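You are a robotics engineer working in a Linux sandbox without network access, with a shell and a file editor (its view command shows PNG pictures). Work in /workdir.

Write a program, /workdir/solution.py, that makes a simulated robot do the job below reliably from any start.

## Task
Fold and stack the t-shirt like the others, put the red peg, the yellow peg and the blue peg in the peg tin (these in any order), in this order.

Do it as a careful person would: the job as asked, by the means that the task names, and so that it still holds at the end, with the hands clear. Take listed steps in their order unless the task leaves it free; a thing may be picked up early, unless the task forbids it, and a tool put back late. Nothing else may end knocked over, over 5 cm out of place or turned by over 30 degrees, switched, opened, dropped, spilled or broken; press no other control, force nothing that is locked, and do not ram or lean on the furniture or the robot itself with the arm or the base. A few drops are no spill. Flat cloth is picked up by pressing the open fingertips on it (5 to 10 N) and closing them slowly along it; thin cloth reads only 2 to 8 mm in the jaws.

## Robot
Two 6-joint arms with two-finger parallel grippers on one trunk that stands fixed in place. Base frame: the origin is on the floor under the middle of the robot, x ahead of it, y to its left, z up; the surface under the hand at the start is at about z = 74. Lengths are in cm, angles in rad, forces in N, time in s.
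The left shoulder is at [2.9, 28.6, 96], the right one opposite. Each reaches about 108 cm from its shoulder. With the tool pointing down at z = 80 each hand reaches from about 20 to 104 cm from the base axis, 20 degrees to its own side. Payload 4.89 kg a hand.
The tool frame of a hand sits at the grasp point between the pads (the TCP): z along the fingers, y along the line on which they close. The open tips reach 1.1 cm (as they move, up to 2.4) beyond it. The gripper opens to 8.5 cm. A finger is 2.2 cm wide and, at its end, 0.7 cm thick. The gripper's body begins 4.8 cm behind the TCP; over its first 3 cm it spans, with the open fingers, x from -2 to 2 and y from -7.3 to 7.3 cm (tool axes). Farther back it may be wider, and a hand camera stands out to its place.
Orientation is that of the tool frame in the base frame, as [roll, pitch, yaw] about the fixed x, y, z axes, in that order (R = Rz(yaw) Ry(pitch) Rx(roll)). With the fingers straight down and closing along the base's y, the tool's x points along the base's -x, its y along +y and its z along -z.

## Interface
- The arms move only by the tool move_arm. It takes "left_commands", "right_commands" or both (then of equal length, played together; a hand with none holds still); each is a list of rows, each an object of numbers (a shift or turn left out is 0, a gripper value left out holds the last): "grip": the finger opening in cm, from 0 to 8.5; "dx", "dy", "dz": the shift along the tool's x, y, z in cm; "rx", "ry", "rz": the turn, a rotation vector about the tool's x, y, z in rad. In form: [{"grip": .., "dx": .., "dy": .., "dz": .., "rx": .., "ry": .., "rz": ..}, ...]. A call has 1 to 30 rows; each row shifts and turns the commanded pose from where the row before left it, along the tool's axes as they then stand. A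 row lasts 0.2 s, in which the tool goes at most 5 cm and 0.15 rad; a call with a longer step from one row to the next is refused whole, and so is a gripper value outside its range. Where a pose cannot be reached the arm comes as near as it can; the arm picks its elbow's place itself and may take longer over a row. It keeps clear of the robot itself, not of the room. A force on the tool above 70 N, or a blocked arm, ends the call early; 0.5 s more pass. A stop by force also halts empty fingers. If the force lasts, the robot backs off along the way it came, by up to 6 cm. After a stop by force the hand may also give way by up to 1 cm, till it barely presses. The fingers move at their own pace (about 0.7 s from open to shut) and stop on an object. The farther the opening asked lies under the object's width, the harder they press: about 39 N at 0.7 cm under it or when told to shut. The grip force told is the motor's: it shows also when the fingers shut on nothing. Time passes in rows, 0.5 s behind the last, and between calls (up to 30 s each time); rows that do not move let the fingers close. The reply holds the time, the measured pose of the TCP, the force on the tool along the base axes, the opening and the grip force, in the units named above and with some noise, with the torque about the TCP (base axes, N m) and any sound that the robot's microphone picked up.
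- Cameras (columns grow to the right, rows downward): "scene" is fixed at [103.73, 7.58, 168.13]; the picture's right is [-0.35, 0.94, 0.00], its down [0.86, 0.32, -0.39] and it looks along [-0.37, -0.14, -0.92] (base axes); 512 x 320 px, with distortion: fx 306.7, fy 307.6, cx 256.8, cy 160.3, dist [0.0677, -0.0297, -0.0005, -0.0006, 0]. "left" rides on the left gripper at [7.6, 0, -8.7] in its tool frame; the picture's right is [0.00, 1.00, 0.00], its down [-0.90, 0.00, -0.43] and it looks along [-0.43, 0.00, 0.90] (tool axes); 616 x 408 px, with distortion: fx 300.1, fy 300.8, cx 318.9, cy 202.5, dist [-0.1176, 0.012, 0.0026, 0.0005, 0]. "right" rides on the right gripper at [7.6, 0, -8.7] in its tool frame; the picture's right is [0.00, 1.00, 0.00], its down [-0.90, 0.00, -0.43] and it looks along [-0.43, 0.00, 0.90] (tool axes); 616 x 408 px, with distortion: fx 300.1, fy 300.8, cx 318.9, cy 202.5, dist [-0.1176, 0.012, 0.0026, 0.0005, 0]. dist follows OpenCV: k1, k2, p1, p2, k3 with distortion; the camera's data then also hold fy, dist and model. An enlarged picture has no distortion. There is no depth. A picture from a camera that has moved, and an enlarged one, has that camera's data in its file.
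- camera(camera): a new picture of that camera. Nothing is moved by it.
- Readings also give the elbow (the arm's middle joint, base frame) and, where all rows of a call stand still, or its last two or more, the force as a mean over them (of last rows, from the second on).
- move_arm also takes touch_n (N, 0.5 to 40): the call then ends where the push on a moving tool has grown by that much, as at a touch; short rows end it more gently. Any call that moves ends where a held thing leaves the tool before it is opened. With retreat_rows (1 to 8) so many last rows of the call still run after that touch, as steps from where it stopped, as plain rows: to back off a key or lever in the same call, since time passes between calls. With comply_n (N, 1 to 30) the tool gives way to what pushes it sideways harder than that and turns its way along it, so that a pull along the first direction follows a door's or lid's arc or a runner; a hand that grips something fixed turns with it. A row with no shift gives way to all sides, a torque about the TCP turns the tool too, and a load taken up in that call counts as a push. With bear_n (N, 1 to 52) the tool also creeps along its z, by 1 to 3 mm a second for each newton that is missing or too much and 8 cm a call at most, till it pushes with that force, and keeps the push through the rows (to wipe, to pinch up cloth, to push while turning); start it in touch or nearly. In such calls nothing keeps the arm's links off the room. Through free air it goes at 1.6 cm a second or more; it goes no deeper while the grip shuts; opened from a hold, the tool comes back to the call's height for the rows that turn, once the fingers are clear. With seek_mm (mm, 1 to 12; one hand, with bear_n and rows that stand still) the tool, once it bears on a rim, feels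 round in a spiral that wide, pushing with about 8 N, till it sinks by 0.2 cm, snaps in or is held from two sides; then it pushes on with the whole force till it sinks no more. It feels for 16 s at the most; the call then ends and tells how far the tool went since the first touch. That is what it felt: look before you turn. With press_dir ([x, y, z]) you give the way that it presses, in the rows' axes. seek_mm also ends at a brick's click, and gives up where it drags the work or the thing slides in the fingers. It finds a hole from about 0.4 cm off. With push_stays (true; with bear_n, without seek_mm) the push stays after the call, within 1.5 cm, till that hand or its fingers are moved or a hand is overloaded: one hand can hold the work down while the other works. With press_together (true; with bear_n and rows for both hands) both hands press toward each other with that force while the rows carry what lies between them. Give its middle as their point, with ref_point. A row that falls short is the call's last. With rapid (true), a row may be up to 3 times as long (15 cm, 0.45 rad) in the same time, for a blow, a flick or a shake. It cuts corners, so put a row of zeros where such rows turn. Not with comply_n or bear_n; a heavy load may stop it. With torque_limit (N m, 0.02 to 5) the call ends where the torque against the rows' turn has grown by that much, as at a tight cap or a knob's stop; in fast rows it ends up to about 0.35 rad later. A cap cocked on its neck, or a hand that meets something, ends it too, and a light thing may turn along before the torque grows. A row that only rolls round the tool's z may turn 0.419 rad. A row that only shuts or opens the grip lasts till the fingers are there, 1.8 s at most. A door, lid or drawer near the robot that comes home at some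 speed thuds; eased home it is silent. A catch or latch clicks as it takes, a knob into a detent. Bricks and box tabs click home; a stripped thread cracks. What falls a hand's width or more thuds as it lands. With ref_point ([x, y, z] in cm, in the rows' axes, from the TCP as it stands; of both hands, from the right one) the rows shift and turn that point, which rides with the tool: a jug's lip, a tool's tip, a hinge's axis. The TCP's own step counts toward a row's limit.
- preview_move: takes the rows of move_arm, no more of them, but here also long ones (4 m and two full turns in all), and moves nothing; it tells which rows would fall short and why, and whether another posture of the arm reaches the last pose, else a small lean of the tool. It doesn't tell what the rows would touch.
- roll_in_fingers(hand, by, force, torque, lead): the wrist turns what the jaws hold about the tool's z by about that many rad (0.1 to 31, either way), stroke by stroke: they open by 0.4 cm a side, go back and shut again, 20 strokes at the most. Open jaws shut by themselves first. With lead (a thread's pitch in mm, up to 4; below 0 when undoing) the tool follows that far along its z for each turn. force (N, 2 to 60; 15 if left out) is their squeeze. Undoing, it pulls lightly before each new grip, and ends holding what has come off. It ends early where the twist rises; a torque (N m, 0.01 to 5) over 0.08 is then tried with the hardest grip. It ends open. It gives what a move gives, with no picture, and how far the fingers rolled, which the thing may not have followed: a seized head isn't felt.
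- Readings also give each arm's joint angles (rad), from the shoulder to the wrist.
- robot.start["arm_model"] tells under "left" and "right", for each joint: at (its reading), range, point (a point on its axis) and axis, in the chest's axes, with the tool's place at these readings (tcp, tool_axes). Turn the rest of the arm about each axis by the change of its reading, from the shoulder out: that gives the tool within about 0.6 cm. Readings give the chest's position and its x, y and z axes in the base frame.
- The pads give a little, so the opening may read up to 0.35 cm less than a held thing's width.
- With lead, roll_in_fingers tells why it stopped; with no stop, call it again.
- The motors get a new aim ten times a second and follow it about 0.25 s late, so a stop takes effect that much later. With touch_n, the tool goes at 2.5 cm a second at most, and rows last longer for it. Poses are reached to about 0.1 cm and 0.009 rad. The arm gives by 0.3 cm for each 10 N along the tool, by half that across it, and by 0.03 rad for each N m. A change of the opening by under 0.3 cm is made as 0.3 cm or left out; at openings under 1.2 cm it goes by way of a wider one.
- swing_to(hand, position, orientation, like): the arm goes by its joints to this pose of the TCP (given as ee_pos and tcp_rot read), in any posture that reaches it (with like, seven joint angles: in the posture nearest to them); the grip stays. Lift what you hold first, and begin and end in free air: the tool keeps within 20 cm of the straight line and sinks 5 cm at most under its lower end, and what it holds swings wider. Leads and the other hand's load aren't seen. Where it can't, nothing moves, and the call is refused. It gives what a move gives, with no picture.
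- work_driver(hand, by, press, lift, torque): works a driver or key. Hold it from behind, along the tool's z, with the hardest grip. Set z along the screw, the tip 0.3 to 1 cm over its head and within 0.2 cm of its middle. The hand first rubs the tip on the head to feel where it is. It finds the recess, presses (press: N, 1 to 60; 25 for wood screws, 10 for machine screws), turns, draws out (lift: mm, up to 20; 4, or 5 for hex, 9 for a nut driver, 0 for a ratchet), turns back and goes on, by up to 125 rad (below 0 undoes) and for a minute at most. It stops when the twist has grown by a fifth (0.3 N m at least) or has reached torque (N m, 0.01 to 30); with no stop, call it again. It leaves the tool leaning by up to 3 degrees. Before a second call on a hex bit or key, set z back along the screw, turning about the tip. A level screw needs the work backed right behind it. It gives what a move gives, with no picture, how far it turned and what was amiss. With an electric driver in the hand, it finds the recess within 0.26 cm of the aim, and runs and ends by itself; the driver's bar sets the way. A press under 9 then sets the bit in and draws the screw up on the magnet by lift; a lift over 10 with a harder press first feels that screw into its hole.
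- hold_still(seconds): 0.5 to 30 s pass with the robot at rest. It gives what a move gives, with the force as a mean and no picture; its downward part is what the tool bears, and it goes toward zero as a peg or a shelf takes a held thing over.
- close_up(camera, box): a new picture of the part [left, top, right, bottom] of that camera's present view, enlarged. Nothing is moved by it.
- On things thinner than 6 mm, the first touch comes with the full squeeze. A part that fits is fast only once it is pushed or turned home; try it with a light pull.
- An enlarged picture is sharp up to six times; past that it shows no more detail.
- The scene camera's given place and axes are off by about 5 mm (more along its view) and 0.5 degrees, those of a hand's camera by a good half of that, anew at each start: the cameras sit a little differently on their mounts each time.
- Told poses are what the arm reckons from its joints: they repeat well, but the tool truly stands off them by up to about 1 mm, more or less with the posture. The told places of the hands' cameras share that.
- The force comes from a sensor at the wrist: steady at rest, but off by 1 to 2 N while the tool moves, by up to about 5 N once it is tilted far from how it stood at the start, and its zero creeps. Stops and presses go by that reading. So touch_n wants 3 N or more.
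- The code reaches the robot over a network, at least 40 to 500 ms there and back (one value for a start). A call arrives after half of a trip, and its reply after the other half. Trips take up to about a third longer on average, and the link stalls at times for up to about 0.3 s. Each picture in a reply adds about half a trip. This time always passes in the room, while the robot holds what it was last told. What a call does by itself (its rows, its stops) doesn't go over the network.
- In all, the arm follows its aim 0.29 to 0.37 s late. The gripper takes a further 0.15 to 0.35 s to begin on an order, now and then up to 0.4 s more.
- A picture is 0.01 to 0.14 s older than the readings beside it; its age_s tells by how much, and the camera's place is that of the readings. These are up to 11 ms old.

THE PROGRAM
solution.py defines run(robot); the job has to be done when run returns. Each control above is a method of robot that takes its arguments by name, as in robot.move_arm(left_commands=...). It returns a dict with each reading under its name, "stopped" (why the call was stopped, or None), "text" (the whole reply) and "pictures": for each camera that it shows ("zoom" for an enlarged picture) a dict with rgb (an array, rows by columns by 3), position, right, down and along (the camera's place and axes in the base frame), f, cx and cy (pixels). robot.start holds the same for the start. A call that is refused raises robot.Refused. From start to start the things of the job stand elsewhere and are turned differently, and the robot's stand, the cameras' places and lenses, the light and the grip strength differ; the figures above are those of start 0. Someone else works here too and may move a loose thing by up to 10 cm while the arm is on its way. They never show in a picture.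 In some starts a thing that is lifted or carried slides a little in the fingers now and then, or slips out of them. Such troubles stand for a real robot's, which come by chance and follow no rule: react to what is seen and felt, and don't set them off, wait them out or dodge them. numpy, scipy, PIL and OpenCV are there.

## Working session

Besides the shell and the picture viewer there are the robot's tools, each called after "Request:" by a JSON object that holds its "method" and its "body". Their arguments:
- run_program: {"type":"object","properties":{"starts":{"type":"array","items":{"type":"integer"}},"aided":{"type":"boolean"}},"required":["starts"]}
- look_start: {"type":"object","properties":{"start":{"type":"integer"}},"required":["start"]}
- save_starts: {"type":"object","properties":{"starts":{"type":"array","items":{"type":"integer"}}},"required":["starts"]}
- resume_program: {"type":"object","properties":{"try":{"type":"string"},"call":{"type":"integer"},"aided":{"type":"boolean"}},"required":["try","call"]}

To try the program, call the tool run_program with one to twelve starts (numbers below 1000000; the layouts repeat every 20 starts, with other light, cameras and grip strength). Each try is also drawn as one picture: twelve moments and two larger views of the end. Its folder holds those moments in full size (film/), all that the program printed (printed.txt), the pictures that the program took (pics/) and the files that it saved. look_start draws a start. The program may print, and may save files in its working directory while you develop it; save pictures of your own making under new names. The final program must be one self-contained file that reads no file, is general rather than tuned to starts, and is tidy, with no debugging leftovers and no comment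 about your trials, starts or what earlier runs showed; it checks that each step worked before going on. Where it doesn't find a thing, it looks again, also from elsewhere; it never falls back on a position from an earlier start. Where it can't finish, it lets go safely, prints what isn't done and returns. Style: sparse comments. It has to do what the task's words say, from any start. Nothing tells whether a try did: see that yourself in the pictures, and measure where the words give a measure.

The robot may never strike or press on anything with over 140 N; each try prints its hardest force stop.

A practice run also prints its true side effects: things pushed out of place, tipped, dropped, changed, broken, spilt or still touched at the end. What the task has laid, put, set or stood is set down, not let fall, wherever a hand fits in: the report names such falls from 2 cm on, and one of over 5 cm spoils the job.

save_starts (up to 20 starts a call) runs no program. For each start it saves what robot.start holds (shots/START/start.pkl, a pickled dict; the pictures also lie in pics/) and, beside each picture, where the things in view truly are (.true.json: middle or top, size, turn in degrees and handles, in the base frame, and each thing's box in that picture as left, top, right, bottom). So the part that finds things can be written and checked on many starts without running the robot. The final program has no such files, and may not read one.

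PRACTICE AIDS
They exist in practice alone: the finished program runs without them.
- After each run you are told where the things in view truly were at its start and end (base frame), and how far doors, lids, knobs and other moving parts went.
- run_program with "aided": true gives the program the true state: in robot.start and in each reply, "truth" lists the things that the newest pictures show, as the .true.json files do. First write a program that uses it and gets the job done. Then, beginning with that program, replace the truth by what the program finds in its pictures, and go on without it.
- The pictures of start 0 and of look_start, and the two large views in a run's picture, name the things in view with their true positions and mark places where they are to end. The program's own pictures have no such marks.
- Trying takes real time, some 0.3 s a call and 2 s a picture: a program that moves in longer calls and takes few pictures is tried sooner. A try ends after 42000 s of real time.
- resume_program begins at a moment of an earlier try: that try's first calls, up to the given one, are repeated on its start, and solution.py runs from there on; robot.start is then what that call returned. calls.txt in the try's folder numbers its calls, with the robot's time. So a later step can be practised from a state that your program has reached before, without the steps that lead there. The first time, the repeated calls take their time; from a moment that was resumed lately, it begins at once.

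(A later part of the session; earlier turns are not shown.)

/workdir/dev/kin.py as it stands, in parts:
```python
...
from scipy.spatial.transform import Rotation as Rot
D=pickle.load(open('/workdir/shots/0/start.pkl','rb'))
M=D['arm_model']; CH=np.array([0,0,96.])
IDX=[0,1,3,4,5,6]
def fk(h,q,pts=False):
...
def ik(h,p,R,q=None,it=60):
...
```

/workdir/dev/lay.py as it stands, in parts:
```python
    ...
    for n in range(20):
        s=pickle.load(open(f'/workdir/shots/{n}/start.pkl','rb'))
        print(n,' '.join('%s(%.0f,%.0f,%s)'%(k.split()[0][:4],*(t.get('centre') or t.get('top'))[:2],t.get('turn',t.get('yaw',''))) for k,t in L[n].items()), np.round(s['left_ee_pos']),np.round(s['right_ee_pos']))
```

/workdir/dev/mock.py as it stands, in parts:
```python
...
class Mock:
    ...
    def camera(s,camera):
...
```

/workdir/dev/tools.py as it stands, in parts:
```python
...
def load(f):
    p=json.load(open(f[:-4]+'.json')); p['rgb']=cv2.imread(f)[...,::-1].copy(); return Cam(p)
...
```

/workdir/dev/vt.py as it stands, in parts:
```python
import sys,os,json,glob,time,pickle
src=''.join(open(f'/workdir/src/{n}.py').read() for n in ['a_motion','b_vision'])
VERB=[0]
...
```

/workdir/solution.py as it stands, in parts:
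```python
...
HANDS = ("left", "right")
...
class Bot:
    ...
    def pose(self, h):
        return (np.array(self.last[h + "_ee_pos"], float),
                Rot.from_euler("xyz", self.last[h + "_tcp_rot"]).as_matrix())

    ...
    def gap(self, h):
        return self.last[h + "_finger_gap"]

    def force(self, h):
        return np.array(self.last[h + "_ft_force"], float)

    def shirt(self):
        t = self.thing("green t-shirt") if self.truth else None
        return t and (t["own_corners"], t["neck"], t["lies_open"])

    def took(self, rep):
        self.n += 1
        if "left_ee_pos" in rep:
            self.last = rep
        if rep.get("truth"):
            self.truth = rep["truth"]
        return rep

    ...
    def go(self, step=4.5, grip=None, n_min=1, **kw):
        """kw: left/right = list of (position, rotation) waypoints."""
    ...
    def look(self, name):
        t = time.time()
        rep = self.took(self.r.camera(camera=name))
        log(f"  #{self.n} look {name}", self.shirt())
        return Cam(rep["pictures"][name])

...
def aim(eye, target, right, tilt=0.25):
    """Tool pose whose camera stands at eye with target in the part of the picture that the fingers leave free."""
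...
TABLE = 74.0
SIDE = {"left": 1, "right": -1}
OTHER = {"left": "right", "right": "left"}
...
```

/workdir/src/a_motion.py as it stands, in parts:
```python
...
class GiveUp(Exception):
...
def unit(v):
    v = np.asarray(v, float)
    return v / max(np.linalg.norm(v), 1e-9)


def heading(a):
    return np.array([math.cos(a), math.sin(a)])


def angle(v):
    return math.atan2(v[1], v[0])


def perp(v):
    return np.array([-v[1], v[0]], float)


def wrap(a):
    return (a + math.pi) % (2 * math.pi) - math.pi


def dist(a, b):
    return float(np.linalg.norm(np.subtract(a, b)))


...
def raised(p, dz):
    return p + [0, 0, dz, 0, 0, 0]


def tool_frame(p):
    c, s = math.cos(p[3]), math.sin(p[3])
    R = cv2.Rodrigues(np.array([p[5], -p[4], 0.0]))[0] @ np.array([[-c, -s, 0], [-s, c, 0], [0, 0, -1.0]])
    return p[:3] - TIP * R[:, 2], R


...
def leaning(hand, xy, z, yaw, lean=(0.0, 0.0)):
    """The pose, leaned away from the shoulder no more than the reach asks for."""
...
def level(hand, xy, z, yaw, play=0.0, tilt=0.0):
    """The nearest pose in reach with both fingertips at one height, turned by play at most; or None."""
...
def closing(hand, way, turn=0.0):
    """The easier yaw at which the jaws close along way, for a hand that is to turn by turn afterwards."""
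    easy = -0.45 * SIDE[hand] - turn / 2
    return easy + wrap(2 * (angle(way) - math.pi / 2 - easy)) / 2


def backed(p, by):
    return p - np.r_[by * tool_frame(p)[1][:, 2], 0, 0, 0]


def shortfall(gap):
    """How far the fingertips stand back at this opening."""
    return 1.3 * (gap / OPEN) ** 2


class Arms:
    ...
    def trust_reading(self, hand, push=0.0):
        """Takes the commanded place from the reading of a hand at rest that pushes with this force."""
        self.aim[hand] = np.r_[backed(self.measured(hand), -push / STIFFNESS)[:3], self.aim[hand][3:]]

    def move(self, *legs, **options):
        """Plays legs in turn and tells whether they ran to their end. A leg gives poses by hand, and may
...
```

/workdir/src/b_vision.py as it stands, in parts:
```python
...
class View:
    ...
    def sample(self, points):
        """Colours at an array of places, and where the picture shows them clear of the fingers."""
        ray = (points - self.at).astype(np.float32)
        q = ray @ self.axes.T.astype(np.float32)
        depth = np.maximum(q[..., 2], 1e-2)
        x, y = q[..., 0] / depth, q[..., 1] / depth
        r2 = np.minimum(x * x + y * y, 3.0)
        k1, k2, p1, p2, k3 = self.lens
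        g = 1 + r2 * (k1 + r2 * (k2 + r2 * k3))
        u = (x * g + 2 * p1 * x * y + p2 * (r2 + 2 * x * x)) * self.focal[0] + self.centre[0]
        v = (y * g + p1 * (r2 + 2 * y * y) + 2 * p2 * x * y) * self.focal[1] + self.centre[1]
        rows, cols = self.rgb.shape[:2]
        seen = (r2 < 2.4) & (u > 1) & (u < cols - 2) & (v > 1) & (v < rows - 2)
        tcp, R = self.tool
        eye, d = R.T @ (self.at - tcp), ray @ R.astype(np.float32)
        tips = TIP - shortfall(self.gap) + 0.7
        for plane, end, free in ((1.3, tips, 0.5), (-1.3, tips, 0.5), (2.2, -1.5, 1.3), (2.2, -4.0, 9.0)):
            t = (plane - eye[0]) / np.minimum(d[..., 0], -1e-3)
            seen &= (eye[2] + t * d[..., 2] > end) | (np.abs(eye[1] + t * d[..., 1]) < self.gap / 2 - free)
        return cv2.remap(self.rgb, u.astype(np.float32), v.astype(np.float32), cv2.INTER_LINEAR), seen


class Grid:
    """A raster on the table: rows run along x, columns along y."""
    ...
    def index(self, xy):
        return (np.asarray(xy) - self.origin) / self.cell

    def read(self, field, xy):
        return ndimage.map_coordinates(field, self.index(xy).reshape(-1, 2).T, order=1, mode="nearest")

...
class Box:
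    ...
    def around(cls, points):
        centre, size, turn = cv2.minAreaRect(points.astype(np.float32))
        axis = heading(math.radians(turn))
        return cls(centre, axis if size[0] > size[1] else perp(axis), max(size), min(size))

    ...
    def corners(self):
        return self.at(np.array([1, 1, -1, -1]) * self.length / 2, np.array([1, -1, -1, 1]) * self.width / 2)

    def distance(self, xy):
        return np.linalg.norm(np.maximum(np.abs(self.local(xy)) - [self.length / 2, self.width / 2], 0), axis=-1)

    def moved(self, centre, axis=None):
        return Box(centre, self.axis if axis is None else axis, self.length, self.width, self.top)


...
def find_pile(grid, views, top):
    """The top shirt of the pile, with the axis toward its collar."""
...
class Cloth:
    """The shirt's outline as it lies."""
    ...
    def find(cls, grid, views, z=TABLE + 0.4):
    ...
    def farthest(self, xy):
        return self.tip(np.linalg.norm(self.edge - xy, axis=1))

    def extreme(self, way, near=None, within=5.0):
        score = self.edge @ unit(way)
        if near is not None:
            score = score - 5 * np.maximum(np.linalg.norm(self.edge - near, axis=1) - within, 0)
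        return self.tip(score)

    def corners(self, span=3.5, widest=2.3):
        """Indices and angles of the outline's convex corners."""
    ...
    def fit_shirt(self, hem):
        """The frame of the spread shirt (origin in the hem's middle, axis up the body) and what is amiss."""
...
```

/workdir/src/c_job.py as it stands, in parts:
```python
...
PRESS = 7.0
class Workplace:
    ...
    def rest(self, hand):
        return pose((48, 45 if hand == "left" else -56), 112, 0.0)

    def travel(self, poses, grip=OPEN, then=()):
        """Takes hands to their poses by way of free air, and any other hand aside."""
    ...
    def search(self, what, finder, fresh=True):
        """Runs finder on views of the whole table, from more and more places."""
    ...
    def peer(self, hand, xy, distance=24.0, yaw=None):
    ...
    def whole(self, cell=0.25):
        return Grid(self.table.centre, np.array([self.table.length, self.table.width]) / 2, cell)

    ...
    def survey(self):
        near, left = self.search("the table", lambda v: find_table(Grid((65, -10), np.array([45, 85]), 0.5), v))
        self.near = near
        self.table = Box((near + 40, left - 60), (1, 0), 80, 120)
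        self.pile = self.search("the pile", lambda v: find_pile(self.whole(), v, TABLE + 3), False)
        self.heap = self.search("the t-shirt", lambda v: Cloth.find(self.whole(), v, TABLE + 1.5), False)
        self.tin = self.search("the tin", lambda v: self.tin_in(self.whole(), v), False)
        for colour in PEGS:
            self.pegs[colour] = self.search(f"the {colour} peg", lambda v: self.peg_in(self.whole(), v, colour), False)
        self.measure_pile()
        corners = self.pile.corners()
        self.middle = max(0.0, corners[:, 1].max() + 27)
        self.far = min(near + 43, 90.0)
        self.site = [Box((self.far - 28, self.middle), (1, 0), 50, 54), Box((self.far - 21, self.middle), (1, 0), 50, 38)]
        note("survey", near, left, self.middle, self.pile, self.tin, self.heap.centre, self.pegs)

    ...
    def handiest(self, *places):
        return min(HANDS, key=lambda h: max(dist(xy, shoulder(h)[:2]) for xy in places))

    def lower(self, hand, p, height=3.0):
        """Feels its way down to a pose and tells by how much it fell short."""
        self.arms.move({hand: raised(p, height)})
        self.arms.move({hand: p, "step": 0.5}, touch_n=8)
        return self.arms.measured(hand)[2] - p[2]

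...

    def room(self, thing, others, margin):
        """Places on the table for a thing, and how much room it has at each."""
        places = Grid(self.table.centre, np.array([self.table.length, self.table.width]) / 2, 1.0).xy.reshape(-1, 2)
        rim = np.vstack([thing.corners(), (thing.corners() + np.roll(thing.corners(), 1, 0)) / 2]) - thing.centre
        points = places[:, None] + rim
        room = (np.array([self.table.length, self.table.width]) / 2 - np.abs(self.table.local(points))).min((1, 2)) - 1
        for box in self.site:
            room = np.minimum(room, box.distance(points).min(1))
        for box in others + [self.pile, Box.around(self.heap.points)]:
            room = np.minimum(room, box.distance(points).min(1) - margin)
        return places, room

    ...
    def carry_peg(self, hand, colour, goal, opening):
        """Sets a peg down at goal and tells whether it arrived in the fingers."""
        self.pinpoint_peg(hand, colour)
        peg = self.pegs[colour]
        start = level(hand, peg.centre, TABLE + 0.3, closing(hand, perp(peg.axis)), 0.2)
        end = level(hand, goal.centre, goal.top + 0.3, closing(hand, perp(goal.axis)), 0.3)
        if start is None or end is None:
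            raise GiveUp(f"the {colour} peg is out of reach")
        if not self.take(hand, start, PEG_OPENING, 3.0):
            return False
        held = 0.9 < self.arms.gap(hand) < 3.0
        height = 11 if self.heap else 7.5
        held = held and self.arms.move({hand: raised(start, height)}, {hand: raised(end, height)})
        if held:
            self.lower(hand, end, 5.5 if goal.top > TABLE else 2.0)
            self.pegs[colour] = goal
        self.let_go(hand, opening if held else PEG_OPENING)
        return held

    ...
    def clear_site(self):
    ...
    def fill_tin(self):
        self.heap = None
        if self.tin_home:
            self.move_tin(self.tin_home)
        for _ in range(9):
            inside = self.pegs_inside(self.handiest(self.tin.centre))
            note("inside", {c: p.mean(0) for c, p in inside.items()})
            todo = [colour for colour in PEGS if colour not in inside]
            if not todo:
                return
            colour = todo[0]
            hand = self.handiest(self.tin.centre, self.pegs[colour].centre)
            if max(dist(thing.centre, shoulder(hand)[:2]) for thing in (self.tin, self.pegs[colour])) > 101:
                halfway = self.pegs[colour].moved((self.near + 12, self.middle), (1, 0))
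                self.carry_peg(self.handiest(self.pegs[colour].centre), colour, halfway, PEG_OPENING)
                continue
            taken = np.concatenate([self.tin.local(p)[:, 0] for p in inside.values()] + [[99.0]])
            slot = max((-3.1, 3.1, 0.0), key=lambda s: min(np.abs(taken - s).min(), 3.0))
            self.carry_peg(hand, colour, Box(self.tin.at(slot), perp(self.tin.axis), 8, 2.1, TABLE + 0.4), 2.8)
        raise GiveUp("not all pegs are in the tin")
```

```bash
cd /workdir; python3 - <<'E'
s=open('src/c_job.py').read()
s=s.replace('''        held = 0.9 < self.arms.gap(hand) < 3.0
        height = 11 if self.heap else 7.5
        held = held and self.arms.move({hand: raised(start, height)}, {hand: raised(end, height)})
        if held:
            self.lower(hand, end, 5.5 if goal.top > TABLE else 2.0)
''','''        way = np.linspace(start, end, max(math.ceil(dist(start[:2], end[:2]) / 4), 2))
        way[:, 2] += 2.4
        for box in self.obstacles():
            over = box.distance(way[:, :2]) < 9
            way[over, 2] += max(box.top + 1.2 - TABLE - 2.4, 0) - (way[over, 2] - way[:, 2].min()).clip(0, None) * 0
        held = 0.9 < self.arms.gap(hand) < 3.0 and self.arms.move(*({hand: p} for p in way))
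        if held:
            self.lower(hand, end, way[-1, 2] - end[2])
''')
s=s.replace('''        way[:, 2] += 2.4
        for box in self.obstacles():
            over = box.distance(way[:, :2]) < 9
            way[over, 2] += max(box.top + 1.2 - TABLE - 2.4, 0) - (way[over, 2] - way[:, 2].min()).clip(0, None) * 0
''','''        below = [np.where(box.distance(way[:, :2]) < 9, box.top, TABLE + 1.6) for box in self.obstacles() + [self.tin]]
        way[:, 2] += np.max(below, axis=0) + 1.0 - TABLE
''')
s=s.replace('''    def room(self, thing''','''    def obstacles(self):
        return [self.pile] + [self.heap] * bool(self.heap)

    def room(self, thing''')
s=s.replace("others + [self.pile, Box.around(self.heap.points)]","others + self.obstacles()")
s=s.replace('''        self.heap = self.search("the t-shirt", lambda v: Cloth.find(self.whole(), v, TABLE + 1.5), False)
''','''        shirt = self.search("the t-shirt", lambda v: Cloth.find(self.whole(), v, TABLE + 1.5), False)
        self.heap = Box.around(shirt.points)
        self.heap.top = TABLE + 9
''')
s=s.replace("        self.heap = None\n        if self.tin_home","        if self.tin_home")
open('src/c_job.py','w').write(s)
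E
cat > src/d_cloth.py <<'E'


X, Y = np.array([1.0, 0.0]), np.array([0.0, 1.0])
P = dict(tip_gap=3.5, tip_in=1.8, hem_gap=3.0, hem_in=0.4, hem_path=0, fold_gap=2.6, fold_in=0.3, fold_lean=0.5,
         fold_top=1.0, cross_gap=3.0, cross_top=2.2, pick_gap=5.0, pick_bite=4.0, pick_lean=0.5, drag=4.0, swap=0, taut=3.5)


class Slipped(Exception):
    pass


class Laundry(Workplace):
    """The work on the t-shirt."""

    def see_shirt(self, at=None, spread=16.0):
        at = np.array([self.far - 22, self.middle]) if at is None else at
        views = []
        for _ in range(3):
            self.travel({h: leaning(h, at + (-5.0, spread * SIDE[h]), 125, 0.0) for h in HANDS})
            views += [self.arms.look(h) for h in HANDS]
            cloth = Cloth.find(Grid(at, np.array([42, 50]), 0.25), views)
            if cloth is None:
                at = self.search("the t-shirt", lambda v: Cloth.find(self.whole(), v)).centre
                views = []
            elif len(cloth.unseen) > 30:
                at = at + 12 * unit(cloth.unseen.mean(0) - at)
            else:
                break
        if cloth is None:
            raise GiveUp("the t-shirt cannot be made out")
        note("cloth", round(cloth.area), round(cloth.print_area, 1), cloth.centre, cloth=cloth)
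        return cloth

    def holding(self):
        return [h for h in HANDS if 0.06 < self.arms.gap(h) < 2.2]

    def carry(self, *legs, **options):
        if not self.arms.move(*legs, **options) and not options:
            raise Slipped

    def pinch(self, spots, gap, turn=0.0, follow=0.0, top=TABLE):
        """Pinches the cloth at a place for each hand, closing along the way given with it.
        With follow, the finger on that way's side stays where it is, so the cloth isn't pulled."""
        down = {h: level(h, xy, top + 0.7 - shortfall(gap), closing(h, way, turn), 0.6) for h, (xy, way) in spots.items()}
        if any(p is None for p in down.values()):
            raise GiveUp("the t-shirt is out of reach")
        note("pinch", down)
        self.travel({h: raised(p, 7) for h, p in down.items()}, gap, [{**down, "step": 3.5}])
        shut = {h: p + np.r_[follow * gap / 2 * spots[h][1], 0, 0, 0, 0] for h, p in down.items()}
        self.arms.move({**down, "rows": 4}, {**shut, "grip": 0.0}, {**shut, "rows": 2 if follow else 1}, bear_n=PRESS)
        for h in spots:
            self.arms.trust_reading(h, PRESS)
        note("peek")
        if any(h not in self.holding() for h in spots):
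            self.release(spots)
            raise Slipped

    def release(self, hands, opening=3.6):
        here = {h: self.arms.aim[h] for h in hands}
        clear = {h: backed(p, 4) for h, p in here.items()}
        self.arms.move({**here, "grip": opening}, clear, {h: raised(p, 9) for h, p in clear.items()})

    def trail(self, hand, length):
        """Lifts the shirt by what the hand holds and lays it out across the site; gives its two ends."""
        start = np.array([self.far - 9, self.middle + 23 * SIDE[hand]])
        end = np.array([self.far - 28, self.middle - 21 * SIDE[hand]])
        p = self.arms.aim[hand]
        yaw = closing(hand, perp(end - start))
        path = [leaning(hand, start + t * (end - start), TABLE + z, yaw)
                for t, z in ((0, length), (0.42, length - 15), (0.86, 4), (1, 1.2))]
        self.carry({hand: leaning(hand, p[:2], TABLE + 0.7 * length, p[3]), "step": 6}, {hand: path[0], "step": 6},
                   {hand: path[0], "rows": 2})
        note("peek")
        self.carry(*({hand: p, "step": 5.5} for p in path[1:]))
        self.release([hand])
        return start, end

    def lay(self, left, right, gap, path, line=Y, taut=False, way=None):
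        """Lifts the shirt by two places and lays it down along a path of (x, y, height) for the hands' middle."""
        span = dist(left, right)
        turn = wrap(angle(line) - angle(left - right))
        way = perp(left - right) / span
        self.pinch({"left": (left, way), "right": (right, way)}, gap, turn)
        yaws = {h: self.arms.aim[h][3] + turn for h in HANDS}
        yaws = {h: y + wrap(2 * (angle(line) - y)) / 2 for h, y in yaws.items()}

        def both(point, span, step=4.5):
            return {**{h: leaning(h, point[:2] + SIDE[h] * span / 2 * line, TABLE + point[2], yaws[h]) for h in HANDS},
                    "step": step}

        path = np.array(path, float)
        up = {h: leaning(h, p[:2], TABLE + 0.55 * path[0, 2], p[3]) for h, p in self.arms.aim.items()}
        self.carry({**up, "step": 6}, both(path[0], span, 6), {**both(path[0], span), "rows": 2})
        if taut and span < 45:
            free = self.arms.move(both(path[0], 47, 0.5), touch_n=P["taut"])
            if len(self.holding()) < 2:
                raise Slipped
            span = max(dist(*(self.arms.aim[h][:2] for h in HANDS)) - (0 if free else 1.5), span)
            note("span", span, free)
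        note("peek")
        self.carry(*(both(point, span, 4.2) for point in path[int(not taut):]))
        self.release(HANDS)
        return [path[-1, :2] + SIDE[h] * span / 2 * line for h in HANDS]

    def lay_by_tips(self, a, b):
        a, b = sorted((tip - P["tip_in"] * way for tip, way in (a, b)), key=lambda xy: -xy[1])
        return self.lay(a, b, P["tip_gap"], [(self.far + 1, self.middle, 35), (self.far - 31, self.middle, 5),
                                             (self.far - 35, self.middle, 1.2)], taut=True)

    def hem_spots(self, hem):
        a, b, up = hem
        inward = up * (P["hem_in"] + P["hem_gap"] / 2)
        return a + 1.5 * unit(b - a) + inward, b + 1.5 * unit(a - b) + inward

    def lay_by_hem(self, left, right):
        """Draws the shirt in over the table's edge, so that it ends smooth with its collar near."""
        end, y = self.far - 2.5, self.middle
        paths = ([(end - 40, y, 44), (end - 47, y, 43), (end - 5, y, 4.5), (end, y, 1.0)],
                 [(end - 38, y, 44), (end - 47, y, 42), (end - 46, y, 31), (end - 6, y, 4), (end, y, 1.0)])
        self.lay(left, right, P["hem_gap"], paths[P["hem_path"]])

    def turn_over(self, left, right):
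        """Lays the hem down end-on, so that the hands can change corners."""
        x, y = self.far - 19, self.middle
        far, near = self.lay(left, right, P["hem_gap"], [(x, y + 14, 42), (x, y + 8, 22), (x, y - 4, 5), (x, y - 10, 1.0)], -X)[::-1]
        cloth = self.see_shirt()
        hem = cloth.hem()
        if not hem:
            hem = cloth.extreme(X - Y, far, 4)[0], cloth.extreme(-X - Y, near, 4)[0], Y
        self.lay_by_hem(*sorted(self.hem_spots(hem), key=lambda xy: -xy[0]))

    def put_down(self):
        """After a slip: lays out what one hand still holds and gives its ends, or else just lets go."""
        held = self.holding()
        note("put down", held)
        try:
            if len(held) == 1 and self.arms.aim[held[0]][2] > TABLE + 8:
                self.arms.move({OTHER[held[0]]: self.rest(OTHER[held[0]]), "step": 9})
                return self.trail(held[0], 52)
        except Slipped:
            held = self.holding()
        if held:
            self.arms.move({h: raised(self.arms.aim[h], min(TABLE + 4 - self.arms.aim[h][2], 0)) for h in held})
        self.release(HANDS)
        return None

    def spread(self):
        """Works the shirt out until it lies smooth on its face, collar near; gives its frame and outline."""
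        stage, ends, at = 0, None, self.heap.centre if self.heap else None
        for _ in range(22):
            cloth, at, self.heap = self.see_shirt(at), None, None
            hem = cloth.hem()
            try:
                if hem and abs(unit(hem[0] - hem[1])[1]) > 0.35:
                    shirt, misfit, sleeve = cloth.fit_shirt(hem)
                    note("fit", shirt, misfit, sleeve)
                    placed = dist(shirt.centre, (self.far, self.middle)) < 5 and shirt.axis[0] < -0.97
                    if placed and cloth.print_area < 2 and misfit < 1.6 and sleeve > 35:
                        return shirt, cloth
                    spots = sorted(self.hem_spots(hem), key=lambda xy: -xy[1])
                    if placed and cloth.print_area > 5:
                        self.turn_over(*spots)
                    else:
                        self.lay_by_hem(*spots)
                    stage, ends = 0, None
                elif stage < 2:
                    tip, way = cloth.farthest(ends[1] if stage else cloth.centre)
                    hand = self.handiest(tip, (self.far - 9, self.middle - 23))
                    self.pinch({hand: (tip - P["tip_in"] * way, perp(way))}, P["tip_gap"])
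                    stage, ends = stage + 1, self.trail(hand, 52 if stage else 46)
                elif stage == 2:
                    first = cloth.extreme(ends[1] - ends[0], ends[1])
                    stage, ends = 3, self.lay_by_tips(first, cloth.farthest(first[0]))
                else:
                    tip = cloth.extreme(X)
                    end = max((cloth.extreme(SIDE[h] * Y, xy, 6) for h, xy in zip(HANDS, ends)),
                              key=lambda e: dist(e[0], tip[0]))
                    stage, ends = (stage + 1) % 7, self.lay_by_tips(tip, end)
            except Slipped:
                ends = self.put_down()
                stage = 2 if ends else 0
        raise GiveUp("the t-shirt cannot be spread out")

    def fold_over(self, edges, way, line, gap, inset, top, apart=0.0):
        """Takes places on an edge over the fold line through line, moving along way."""
        self.pinch({h: (xy + (inset + gap / 2) * way, way) for h, xy in edges.items()}, gap, follow=1.0)
        legs = []
        for t, rise in ((0.2, 0.36), (0.5, 0.66), (1.0, 0.86), (1.5, 0.62), (1.8, 0.3), (2.0, 0.0)):
            leg = {"step": 3.0}
            for h in HANDS:
                p = self.arms.aim[h]
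                radius = (line - p[:2]) @ way
                lean = p[4:] - P["fold_lean"] * t / 2 * way - apart * min(t, 1) * SIDE[h] * Y
                leg[h] = leaning(h, p[:2] + t * radius * way, TABLE + rise * radius + (0.4 + 0.3 * t) * top
                                 + 1.1 * abs(math.sin(p[4:] @ heading(p[3]))), p[3], lean)
            legs.append(leg)
        self.carry(*legs)
        note("peek")
        self.release(HANDS, 2.4)

    def fold_side(self, shirt, cloth, side, half):
        out = side * perp(shirt.axis)
        corner = cloth.extreme(out, shirt.at(2.0, 15 * side), 1.2)[0]
        corner = corner + (1.8 - shirt.local(corner)[0]) * shirt.axis
        sleeve = cloth.extreme(out, shirt.at(29, 24 * side), 6)[0]
        own = "left" if out[1] > 0 else "right"
        if P["swap"]:
            own = OTHER[own]
        self.fold_over({own: sleeve - 0.8 * out, OTHER[own]: corner}, -out, shirt.at(0, half * side),
                       P["fold_gap"], P["fold_in"], P["fold_top"])

    def fold(self, shirt, cloth):
        for side in (1, -1):
            self.fold_side(shirt, cloth, side, 9.3)
            cloth = self.see_shirt()
            local = shirt.local(cloth.points)
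            note("folded side", local.min(0), local.max(0))
        strip = Box.around(cloth.points)
        strip.axis *= np.sign(strip.axis @ shirt.axis)
        note("strip", strip)
        hem = strip.moved(strip.at(-strip.length / 2))
        edges = {}
        for h in HANDS:
            spot = hem.at(0, -SIDE[h] * (strip.width / 2 - 1.8))
            edges[h] = spot + hem.axis * ((cloth.extreme(-hem.axis, spot, 1.5)[0] - spot) @ hem.axis)
        self.fold_over(edges, hem.axis, hem.at(strip.length - 21.7), P["cross_gap"], 0.4, P["cross_top"], 0.15)
        cloth = self.see_shirt()
        bundle = Box.around(cloth.points)
        bundle.axis *= np.sign(bundle.axis @ shirt.axis)
        note("bundle", bundle)
        return bundle

    def see_pile(self):
        view = self.peer("right", self.pile.centre, 32, 0.0)
        found = find_pile(Grid(self.pile.centre, 28, 0.2), [view], self.pile.top - 0.6)
        note("pile", found)
        if found:
            self.pile = self.pile.moved(found.centre, found.axis)

    def stack(self, bundle):
        self.see_pile()
        pile, gap, bite = self.pile, P["pick_gap"], P["pick_bite"]
        turn = wrap(angle(pile.axis) - angle(-bundle.axis))
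        self.pinch({"right": (bundle.at(bite - gap / 2 - bundle.length / 2), bundle.axis)}, gap, turn, 1.0)
        p, length = self.arms.aim["right"], bundle.length - 1.5
        yaw, end = p[3] + turn, 1.5 - bundle.length / 2
        path = [leaning("right", pile.at(end + along), pile.top + height, yaw, lean * pile.axis)
                for along, height, lean in ((length + P["drag"], length + 3, 0), (length + P["drag"] - 2, length - 1, 0),
                                            (P["drag"], 4.0, 0.8 * P["pick_lean"]), (0, 2.4, P["pick_lean"]))]
        self.carry({"right": raised(p, 4), "step": 2.5},
                   {"right": pose(p[:2] + 0.6 * length * bundle.axis, path[0][2], p[3]), "step": 4},
                   {"right": path[0]}, {"right": path[0], "rows": 3})
        note("peek")
        self.carry(*({"right": p, "step": 3} for p in path[1:]))
        self.release(["right"], 4.0)
        view = self.peer("right", pile.centre, 32, 0.0)
        cloth = Cloth.find(Grid(pile.centre, 28, 0.2), [view], pile.top + 1)
        if cloth:
            local = pile.local(cloth.points)
            note("stacked", local.min(0), local.max(0), Box.around(cloth.points), cloth=cloth)

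    def do_shirt(self):
        self.clear_site()
        for _ in range(3):
            try:
                return self.stack(self.fold(*self.spread()))
            except Slipped:
                self.put_down()
        raise GiveUp("the t-shirt keeps slipping")


def run(robot):
    job = Laundry(robot)
    try:
        job.survey()
        job.do_shirt()
        job.fill_tin()
    except GiveUp as reason:
        print("Not done:", reason)
    job.travel({})
E
cat > dev/hook.py <<'E'


import time as _time
import os as _os
np.set_printoptions(precision=1, suppress=True, linewidth=220)
_S = dict(robot=None, t0=_time.time(), n=0, last=_time.time(), pic=0)
_STARTS = %STARTS%
_VARIANTS = %VARIANTS%
_STOP = %STOP%


def _fmt(a):
    if isinstance(a, Box):
        return "Box(%.1f,%.1f %.0fdeg %.1fx%.1f top %.1f)" % (*a.centre, math.degrees(angle(a.axis)), a.length, a.width, a.top)
    if isinstance(a, dict):
        return "{" + " ".join("%s:%s" % (k, _fmt(v)) for k, v in a.items()) + "}"
    if isinstance(a, (float, np.floating)):
        return "%.2f" % a
    if isinstance(a, np.ndarray) and a.shape == (6,):
        return "[%.1f %.1f %.1f|%.2f|%.2f %.2f]" % tuple(a)
    return str(a)


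def note(*a, reply=None, cloth=None):
    if a[0] == "peek":
        reply = _S["robot"].camera(camera="scene")
    s = " ".join(map(_fmt, a))
    if reply is not None:
        _S["n"] += 1
        now = _time.time()
        s = "  #%d t=%.1f r=%.0f %s" % (_S["n"], reply["clock"], now - _S["last"], s)
        _S["last"] = now
        if a[0] == "move":
            for h, p in a[2].items():
                e = np.array(reply[h + "_ee_pos"]) - tool_frame(p)[0]
                s += " %s(e=%.1f g=%.2f F=%s)" % (h[0], np.linalg.norm(e), reply[h + "_finger_gap"], np.round(reply[h + "_ft_force"]).astype(int))
            if reply["stopped"]:
                s += " STOP " + reply["stopped"][:90]
            for line in reply.get("text", "").splitlines():
                if any(w in line for w in ("short", "sound", "heard", "clear of")):
                    s += " TEXT " + line[:200]
        else:
            for t in reply.get("truth") or []:
                if t["name"].startswith("green"):
                    s += " truth %s neck %s open %s top %s" % (t.get("own_corners"), t.get("neck"), t.get("lies_open"), t.get("top_z"))
    if cloth is not None:
        _S["pic"] += 1
        ims = []
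        for (v, z), (rgb, seen) in list(cloth.grid.samples.items())[-2:]:
            im = np.clip(rgb[..., ::-1] * 260, 0, 255).astype(np.uint8)
            im[~seen] //= 3
            for q in cloth.grid.index(cloth.edge[::3]):
                cv2.circle(im, (int(round(q[1])), int(round(q[0]))), 0, (255, 0, 255), -1)
            ims.append(im[::-1, ::-1])
        cv2.imwrite("map%02d.png" % _S["pic"], np.hstack(ims))
        s += " map%02d" % _S["pic"]
    with open("log.txt", "a") as f:
        f.write(s + "\n")
    if _STOP and reply is not None and (reply["clock"] > _STOP[0] or _time.time() - _S["t0"] > _STOP[1]):
        raise SystemError("stop")


_run = run


def run(robot):
    _S["robot"] = robot
    here = np.r_[robot.start["left_ee_pos"], robot.start["right_ee_pos"]]
    k = int(np.argmin(np.linalg.norm(np.array(_STARTS) - here, axis=1)))
    P.update(_VARIANTS.get(k, {}))
    note("layout", k, _VARIANTS.get(k, {}))
    try:
        _run(robot)
    except SystemError:
        print("stopped by dev limit")
    except Exception:
        import traceback
        note(traceback.format_exc())
        print(traceback.format_exc()[-400:])
E
cat > dev/build.py <<'E'
import sys,pickle,numpy as np,os
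os.chdir('/workdir')
cfg={}
exec(open('dev/cfg.py').read(),cfg)
src=''.join(open(f'src/{n}.py').read() for n in ['a_motion','b_vision','c_job','d_cloth'])
S=[]
for n in range(20):
    s=pickle.load(open(f'shots/{n}/start.pkl','rb')); S.append([round(float(v),1) for v in list(s['left_ee_pos'])+list(s['right_ee_pos'])])
h=open('dev/hook.py').read().replace('%STARTS%',repr(S)).replace('%VARIANTS%',repr(cfg['VARIANTS'])).replace('%STOP%',repr(cfg['STOP']))
open('solution.py','w').write(src+cfg.get('EXTRA','')+h)
E
cat > dev/cfg.py <<'E'
VARIANTS={}
STOP=(600,9000)
E
python3 dev/build.py; python3 -c "import solution"; cat dev/kin.py | head -60
```

```text
import pickle, numpy as np
from scipy.spatial.transform import Rotation as Rot
D=pickle.load(open('/workdir/shots/0/start.pkl','rb'))
M=D['arm_model']; CH=np.array([0,0,96.])
IDX=[0,1,3,4,5,6]
def fk(h,q,pts=False):
    m=M[h]; R=np.eye(3); t=np.zeros(3); ax=[]; pt=[]
    for k,i in enumerate(IDX):
        a=np.array(m['axis'][i]); a/=np.linalg.norm(a); p=np.array(m['point'][i])
        ax.append(R@a); pt.append(R@p+t+CH)
        S=Rot.from_rotvec(a*(q[k]-m['at'][i])).as_matrix()
        t=t+R@(p-S@p); R=R@S
    P=R@np.array(m['tcp'])+t+CH; T=R@np.array(m['tool_axes']).T
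    return (P,T,np.array(ax),np.array(pt))
def ik(h,p,R,q=None,it=60):
    m=M[h]; q=np.array([m['at'][i] for i in IDX]) if q is None else q.copy()
    rg=np.array([m['range'][i] for i in IDX])
    for _ in range(it):
        P,T,ax,pt=fk(h,q)
        e=np.r_[p-P,30*Rot.from_matrix(R@T.T).as_rotvec()]
        if np.linalg.norm(e)<0.01: break
        J=np.vstack([np.cross(ax,P-pt).T,30*ax.T])
        dq=J.T@np.linalg.solve(J@J.T+1.0*np.eye(6),e)
        dq*=min(1,0.3/np.abs(dq).max())
        q=np.clip(q+dq,rg[:,0],rg[:,1])
    return q,np.linalg.norm(e)
```

```bash
cd /workdir; cat > dev/mock.py <<'E'
import sys,pickle,json,copy,os,math,numpy as np,cv2
sys.path.insert(0,'/workdir/dev')
from kin import ik,fk,IDX
from scipy.spatial.transform import Rotation as Rot
X0=[38,39.5,38.5,49.5,39,43.5,39,39.5,39.5,39.5,34.5,40,49,39,38.5,44.5,39.5,39.5,49.5,44.5]
YL=[34,49,50,43,45,40.5,45,55.5,55.5,35,28.5,34,35,48,34.5,35,54.5,35,44.5,39]
PILE={0:(70,-59),1:(85.7,-49),2:(84.6,-39),3:(95.5,-50),6:(66.5,-40.5),9:(76,-65),10:(73,-61),11:(66,-54),12:(81.5,-62),13:(74,-48),14:(74,-53),16:(74,-30)}
H=np.array([(0,0),(0,15),(22.8,15),(21.2,18),(29.2,24.1),(36.7,13.9),(40,6),(41,5.2),(39.3,2.5),(39,0)]); SH=np.vstack([H,H[::-1]*[1,-1]])
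def R2(a): return np.array([[math.cos(a),-math.sin(a)],[math.sin(a),math.cos(a)]])
def rect(l,w): return np.array([[l,w],[l,-w],[-l,-w],[-l,w]])/2
class Refused(Exception): pass
def segd(a,b,c,d):
    t=np.linspace(0,1,12)[:,None]; return np.linalg.norm((a+(b-a)*t)[:,None]-(c+(d-c)*t)[None],axis=2).min()
class Mock:
    Refused=Refused
    def __init__(s,n):
        s.k=n; s.start=pickle.load(open(f'/workdir/shots/{n}/start.pkl','rb'))
        T={t['name']:t for t in json.load(open(f'/workdir/shots/{n}/pics/000_scene.true.json'))['things']}
        s.obj={c:[np.array(T[c+' peg']['centre'][:2]),math.radians(T[c+' peg']['yaw'])] for c in('red','yellow','blue')}
        s.obj['tin']=[np.array(T['tin']['top'][:2]),math.radians(T['tin']['yaw'])]
        c=np.array(T['green t-shirt']['centre'][:2]); s.cloth=np.array([[1.4,12.8],[-10.7,1.8],[-5,-8.5],[8.8,-4.8],[7,6]])+c; s.sun=None; s.cz=76
        s.pile=np.array(PILE.get(n,(c[0],c[1]-28))); s.stage=0; s.held={}; s.awake=0
        s.p={h:np.array(s.start[h+'_ee_pos']) for h in('left','right')}
        s.R={h:Rot.from_euler('xyz',s.start[h+'_tcp_rot']).as_matrix() for h in s.p}
        s.q={h:ik(h,s.p[h],s.R[h])[0] for h in s.p}; s.g={h:8.5 for h in s.p}; s.t=0; s.n=0
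    def rep(s):
        s.n+=1
        d={'clock':s.t,'stopped':None,'text':''}
        for h in s.p:
            d[h+'_ee_pos']=list(s.p[h]); d[h+'_tcp_rot']=list(Rot.from_matrix(s.R[h]).as_euler('xyz')); d[h+'_finger_gap']=s.g[h]; d[h+'_ft_force']=[0,0,0]
        return d
    def tip(s,h): return (s.p[h]+2.4*s.R[h][:,2])[:2]
    def yaw(s,h): return math.atan2(s.R[h][1,1],s.R[h][0,1])
    def grip(s,h,g):
        if g>0:
            s.g[h]=g
            if s.held.pop(h,(0,))[0]=='cloth' and not s.held: s.next(h)
            return
        s.g[h]=0
        for k,(c,a) in sorted(s.obj.items(),key=lambda o:np.linalg.norm(o[1][0]-s.tip(h))):
            if np.linalg.norm(c-s.tip(h))<(7 if k=='tin' else 1.2): s.held[h]=(k,R2(-s.yaw(h))@(c-s.tip(h)),a-s.yaw(h)); s.g[h]=2.0 if k!='tin' else .1; return
        if cv2.pointPolygonTest(s.cloth.astype(np.float32),tuple(map(float,s.tip(h))),True)>-.5: s.held[h]=('cloth',); s.g[h]=.24
        else: print('missed',h,s.tip(h))
    def next(s,h):
        s.stage+=1; s.cz=74.4; L,Rr=s.tip('left'),s.tip('right'); m=(L+Rr)/2; s.sun=None
        def put(P,o,a): return np.array(P)@R2(a).T+o
        if s.stage<3: s.cloth=put([[2,0],[-10,5],[-28,8],[-45,0],[-30,-7],[-10,-4]],s.tip(h),2.0 if h=='right' else -2.0); s.awake=s.awake or s.t-10
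        elif s.stage==3: s.cloth=put([[-1,24],[-1,-24],[14,-12],[28,12],[12,18]],m,0)
        elif s.stage==4: s.cloth=put([[-1,23],[-1,-23],[7,-19],[6,-15],[28,-15],[28,15],[6,15],[7,19]],m,0)
        elif s.stage==5: s.cloth=put(SH,m+[2,0],math.pi); s.sun=m+[-26,0]
        elif s.stage==6: s.cloth=put(np.c_[np.minimum(SH[:,0],27),SH[:,1]],m+[0,-2],math.pi/2)
        elif s.stage==7: s.o=m+[2,0]; s.cloth=put(SH,s.o,math.pi)
        elif s.stage==8: s.cloth=put(np.c_[SH[:,0],np.minimum(SH[:,1],9)],s.o,math.pi)
        elif s.stage==9: s.cloth=put(np.c_[SH[:,0],SH[:,1].clip(-9,9)],s.o,math.pi)
        elif s.stage==10: s.cloth=put(np.c_[SH[:,0].clip(19.3,99),SH[:,1].clip(-9,9)],s.o,math.pi)
        else: s.cloth=rect(21.5,18)+s.pile; s.cz=79.5; s.awake=s.t-s.awake
    def move_arm(s,**k):
        m=3 if k.get('rapid') else 1; assert not(m==3 and 'bear_n' in k)
        rows={h:k.get(h+'_commands') for h in s.p if k.get(h+'_commands')}; n=len(next(iter(rows.values()))); assert n<=30 and all(len(r)==n for r in rows.values())
        worst={h:(0,0) for h in rows}; near=99
        for i in range(n):
            for h in rows:
                r=rows[h][i]
                d=np.array([r.get(a,0) for a in('dx','dy','dz')]); w=np.array([r.get(a,0) for a in('rx','ry','rz')])
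                assert np.linalg.norm(d)<=5*m and np.linalg.norm(w)<=.15*m,(d,w)
                s.p[h]=s.p[h]+s.R[h]@d; s.R[h]=s.R[h]@Rot.from_rotvec(w).as_matrix()
                q,e=ik(h,s.p[h],s.R[h],s.q[h]); worst[h]=np.maximum(worst[h],(e,np.abs(q-s.q[h]).max())); s.q[h]=q
                o=s.held.get(h)
                if o and o[0]!='cloth': s.obj[o[0]]=[s.tip(h)+R2(s.yaw(h))@o[1],o[2]+s.yaw(h)]
            for h in rows:
                if 'grip' in rows[h][i]: s.grip(h,rows[h][i]['grip'])
            A,B=[np.vstack([fk(h,s.q[h])[3][2:],s.p[h]-8*s.R[h][:,2]]) for h in s.p]
            near=min(near,min(segd(A[a],A[a+1],B[b],B[b+1]) for a in range(4) for b in range(4)))
        for h in rows:
            if worst[h][0]>.2 or worst[h][1]>.6 or abs(np.sin(s.q[h][4]))<.3 or s.q[h][2]>2.5: print('call',s.n+1,'stage',s.stage,h,'err %.1f dq %.2f'%tuple(worst[h]),s.p[h],np.round(s.q[h],2))
        if near<17: print('call',s.n+1,'stage',s.stage,'arms %.0f apart'%near)
        s.t+=.2*n+.9
        return s.rep()
    def camera(s,camera):
        s.t+=.3; d=s.rep(); p=dict(s.start['pictures'][camera])
        if camera!='scene':
            R=s.R[camera]; p['position']=s.p[camera]+R@[7.6,0,-8.7]; p['right']=R@[0,1,0]; p['down']=R@[-.903,0,-.43]; p['along']=R@[-.43,0,.903]; p['dist']=[0]*5
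            im=np.full_like(p['rgb'],(70,50,30))
            def poly(P,z,col):
                q=(np.c_[P,np.full(len(P),z)]-p['position'])@np.array([p['right'],p['down'],p['along']]).T
                q[:,2]=np.maximum(q[:,2],3); cv2.fillPoly(im,[np.round(16*(q[:,:2]/q[:,2:]*p['f']+[p['cx'],p['cy']])).astype(np.int32)],col,cv2.LINE_AA,4)
            for i in range(8):
                for j in range(12): poly(rect(10.2,10.2)+[X0[s.k]+5+10*i,YL[s.k]-5-10*j],74,(205,200,195))
            poly(np.array([[-10.7,8.7],[8.5,8.7],[10.7,4],[10.7,-4],[8.5,-8.7],[-10.7,-8.7]])+s.pile,78,(40,70,160))
            for c in np.random.RandomState(0).uniform(-7,7,(40,2)): poly(rect(.6,.6)+c+s.pile,78.2,(25,45,110))
            c,a=s.obj['tin']; poly(rect(13,11)@R2(a).T+c,78.5,(215,210,200)); poly(rect(12.2,10.2)@R2(a).T+c,78.5,(150,138,110))
            for k,col in(('red',(170,20,20)),('yellow',(210,175,30)),('blue',(20,60,170))): poly(rect(8,2.1)@R2(s.obj[k][1]).T+s.obj[k][0],75,col)
            poly(s.cloth,s.cz,(40,120,55))
            if s.sun is not None: poly(rect(4.5,4.5)+s.sun,s.cz,(220,200,50))
            p['rgb']=im
        d['pictures']={camera:p}; return d
if __name__=='__main__':
    os.makedirs('/tmp/mock',exist_ok=True); os.chdir('/tmp/mock'); sys.path.insert(0,'/workdir'); import solution
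    for n in sys.argv[1:]:
        open('log.txt','w'); m=Mock(int(n)); solution.run(m); print('start',n,'t %.0f cloth %.0f stage %d'%(m.t,m.awake,m.stage),*[l for l in open('log.txt') if l.startswith('park')])
E
time python3 dev/mock.py 0; grep -v "^  #" /tmp/mock/log.txt | cut -c1-220 | head -90
```

```text
call 104 stage 5 arms 16 apart
call 106 stage 5 arms 16 apart
call 124 stage 7 arms 16 apart
call 126 stage 8 arms 16 apart
call 127 stage 8 arms 14 apart
call 133 stage 8 arms 16 apart
call 135 stage 9 arms 16 apart
call 136 stage 9 arms 14 apart
call 139 stage 9 arms 14 apart
call 140 stage 9 arms 14 apart
call 142 stage 9 arms 15 apart
Not done: the tin cannot be made out
start 0 t 283 cloth 177 stage 11 park peg red right [ 93. -19.] 3.96
 park peg yellow right [93. -9.] 3.94
 park peg blue right [ 92. -28.] 4.22

layout 0 {}
tin score 0.54
height 78.30 0.99
height 78.10 1.00
pile top 78.30 78.10
survey 38.00 34.00 0.00 Box(70.1,-59.1 -0deg 21.4x17.4 top 78.3) Box(116.8,-24.2 90deg 13.0x11.0 top 78.5) [ 72.  -32.1] {red:Box(75.2,-6.9 78deg 8.1x2.1 top 74.0) yellow:Box(73.4,22.4 138deg 8.1x2.1 top 74.0) blue:Box(7
park peg red right [ 93. -19.] 3.96
pinpoint the red peg Box(75.1,-6.9 78deg 8.1x2.1 top 74.0)
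park peg yellow right [93. -9.] 3.94
pinpoint the yellow peg Box(73.4,22.4 138deg 8.0x2.1 top 74.0)
park peg blue right [ 92. -28.] 4.22
pinpoint the blue peg Box(76.9,2.7 161deg 8.1x2.1 top 74.0)
cloth 262 0.00 [ 72.2 -31.8] map01
pinch {right:[74.1 -22.5 74.5|1.46|0.00 0.00]}
cloth 412 0.00 [62.1  0.4] map02
pinch {right:[70.8 -17.8 74.5|1.99|-0.00 0.00]}
cloth 412 0.00 [62.1  0.4] map03
pinch {left:[53.2 20.5 74.5|-1.14|0.00 -0.00] right:[70.8 -17.8 74.5|2.00|-0.00 0.00]}
span 47.00 True
cloth 802 0.00 [55.2  2.4] map04
hem candidate [73.9 12. ] [45.1 23.7] 31.00 0.40 0.37 1.44
fit Box(60.2,17.9 -111deg 0.0x0.0 top 74.0) 4.98 0.00
pinch {left:[45.8 21.4 74.5|-0.39|0.00 -0.00] right:[71.7 10.8 74.5|-0.39|0.00 -0.00]}
cloth 815 0.00 [88.3 -0. ] map05
hem candidate [ 77.6 -22.7] [100.9 -14.9] 24.60 4.80 0.34 3.69
hem candidate [100.9 -14.9] [100.9  14.9] 29.70 0.10 0.02 0.17
hem candidate [100.9  14.9] [77.6 22.7] 24.60 4.80 0.34 3.69
fit Box(116.7,0.1 -180deg 0.0x0.0 top 74.0) 11.68 44.25
pinch {left:[99.0 13.4 75.1|-1.27|0.16 -0.53] right:[99.0 -13.4 75.1|1.27|0.16 0.53]}
cloth 1333 22.20 [60.1 -0. ] map06
hem candidate [ 51.3 -23.9] [ 80.3 -14.8] 30.40 6.20 0.34 3.58
hem candidate [ 80.3 -14.8] [80.3 14.8] 29.70 0.20 0.03 0.22
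hem candidate [80.3 14.8] [51.2 23.9] 30.40 6.20 0.34 3.57
hem candidate [51.2 23.9] [39.7 -5.2] 31.30 3.90 0.70 3.73
hem candidate [39.6  5.2] [ 51.3 -23.9] 31.40 3.80 0.69 3.68
fit Box(80.5,-0.0 180deg 0.0x0.0 top 74.0) 0.15 70.19
pinch {left:[78.4 13.3 74.5|-1.57|0.00 -0.00] right:[78.4 -13.3 74.5|-1.57|0.00 -0.00]}
cloth 893 0.00 [62.   2.4] map07
hem candidate [38.4 14.7] [ 47.3 -11.9] 28.10 6.40 0.34 3.66
hem candidate [ 47.3 -11.9] [ 76.9 -11.7] 29.70 0.30 0.04 0.26
hem candidate [ 76.9 -11.7] [85.5 14.9] 28.00 6.40 0.35 3.70
pinch {left:[75.4 -9.8 74.5|0.01|0.00 0.00] right:[48.7 -10.0 74.5|0.01|0.00 0.00]}
cloth 1332 0.00 [60.1 -0. ] map08
hem candidate [39.7  5.2] [ 51.3 -23.9] 31.40 3.70 0.70 3.65
hem candidate [ 51.3 -23.9] [ 80.3 -14.9] 30.30 6.30 0.34 3.57
hem candidate [ 80.3 -14.9] [80.4 14.8] 29.70 0.20 0.03 0.25
hem candidate [80.4 14.8] [51.5 24. ] 30.30 6.30 0.35 3.61
hem candidate [51.5 24. ] [39.8 -5.1] 31.40 4.00 0.72 3.82
fit Box(80.6,0.0 -180deg 0.0x0.0 top 74.0) 0.14 70.44
pinch {right:[51.6 -21.5 74.6|0.00|0.00 0.00] left:[78.8 -13.4 74.7|0.00|0.10 0.00]}
cloth 1025 0.00 [60.4  4.1] map09
folded side [  0. -24.] [41.1  9. ]
pinch {left:[51.5 21.5 74.6|0.00|0.00 0.00] right:[78.7 13.4 74.7|0.00|0.10 0.00]}
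cloth 720 0.00 [60.9  0. ] map10
folded side [ 0.  -9.1] [41.  9.]
strip Box(60.0,0.0 180deg 41.0x18.0 top 74.0)
pinch {left:[78.6 7.2 74.5|-1.57|0.00 -0.00] right:[78.6 -7.2 74.5|1.57|0.00 0.00]}
cloth 369 0.00 [51.2  0. ] map11
bundle Box(50.4,0.0 180deg 21.8x18.0 top 74.0)
pile Box(70.2,-59.0 -0deg 21.4x17.4 top 77.7)
pinch {right:[59.8 -0.0 74.3|1.57|0.00 0.00]}
stacked [-10.8  -9. ] [10.8  9. ] Box(70.2,-59.0 180deg 21.6x18.0 top 74.0) map12
tin score 0.17
tin score 0.17
tin score 0.17
pinpoint the tin Box(112.8,-10.4 90deg 13.0x11.0 top 78.5)
inside {}
pinpoint the red peg Box(93.0,-19.0 180deg 8.0x2.1 top 74.0)
tin score 0.19
tin score 0.50
tin score 0.18
tin score 0.33
real	0m20.857s
user	0m20.821s
sys	0m0.300s
```

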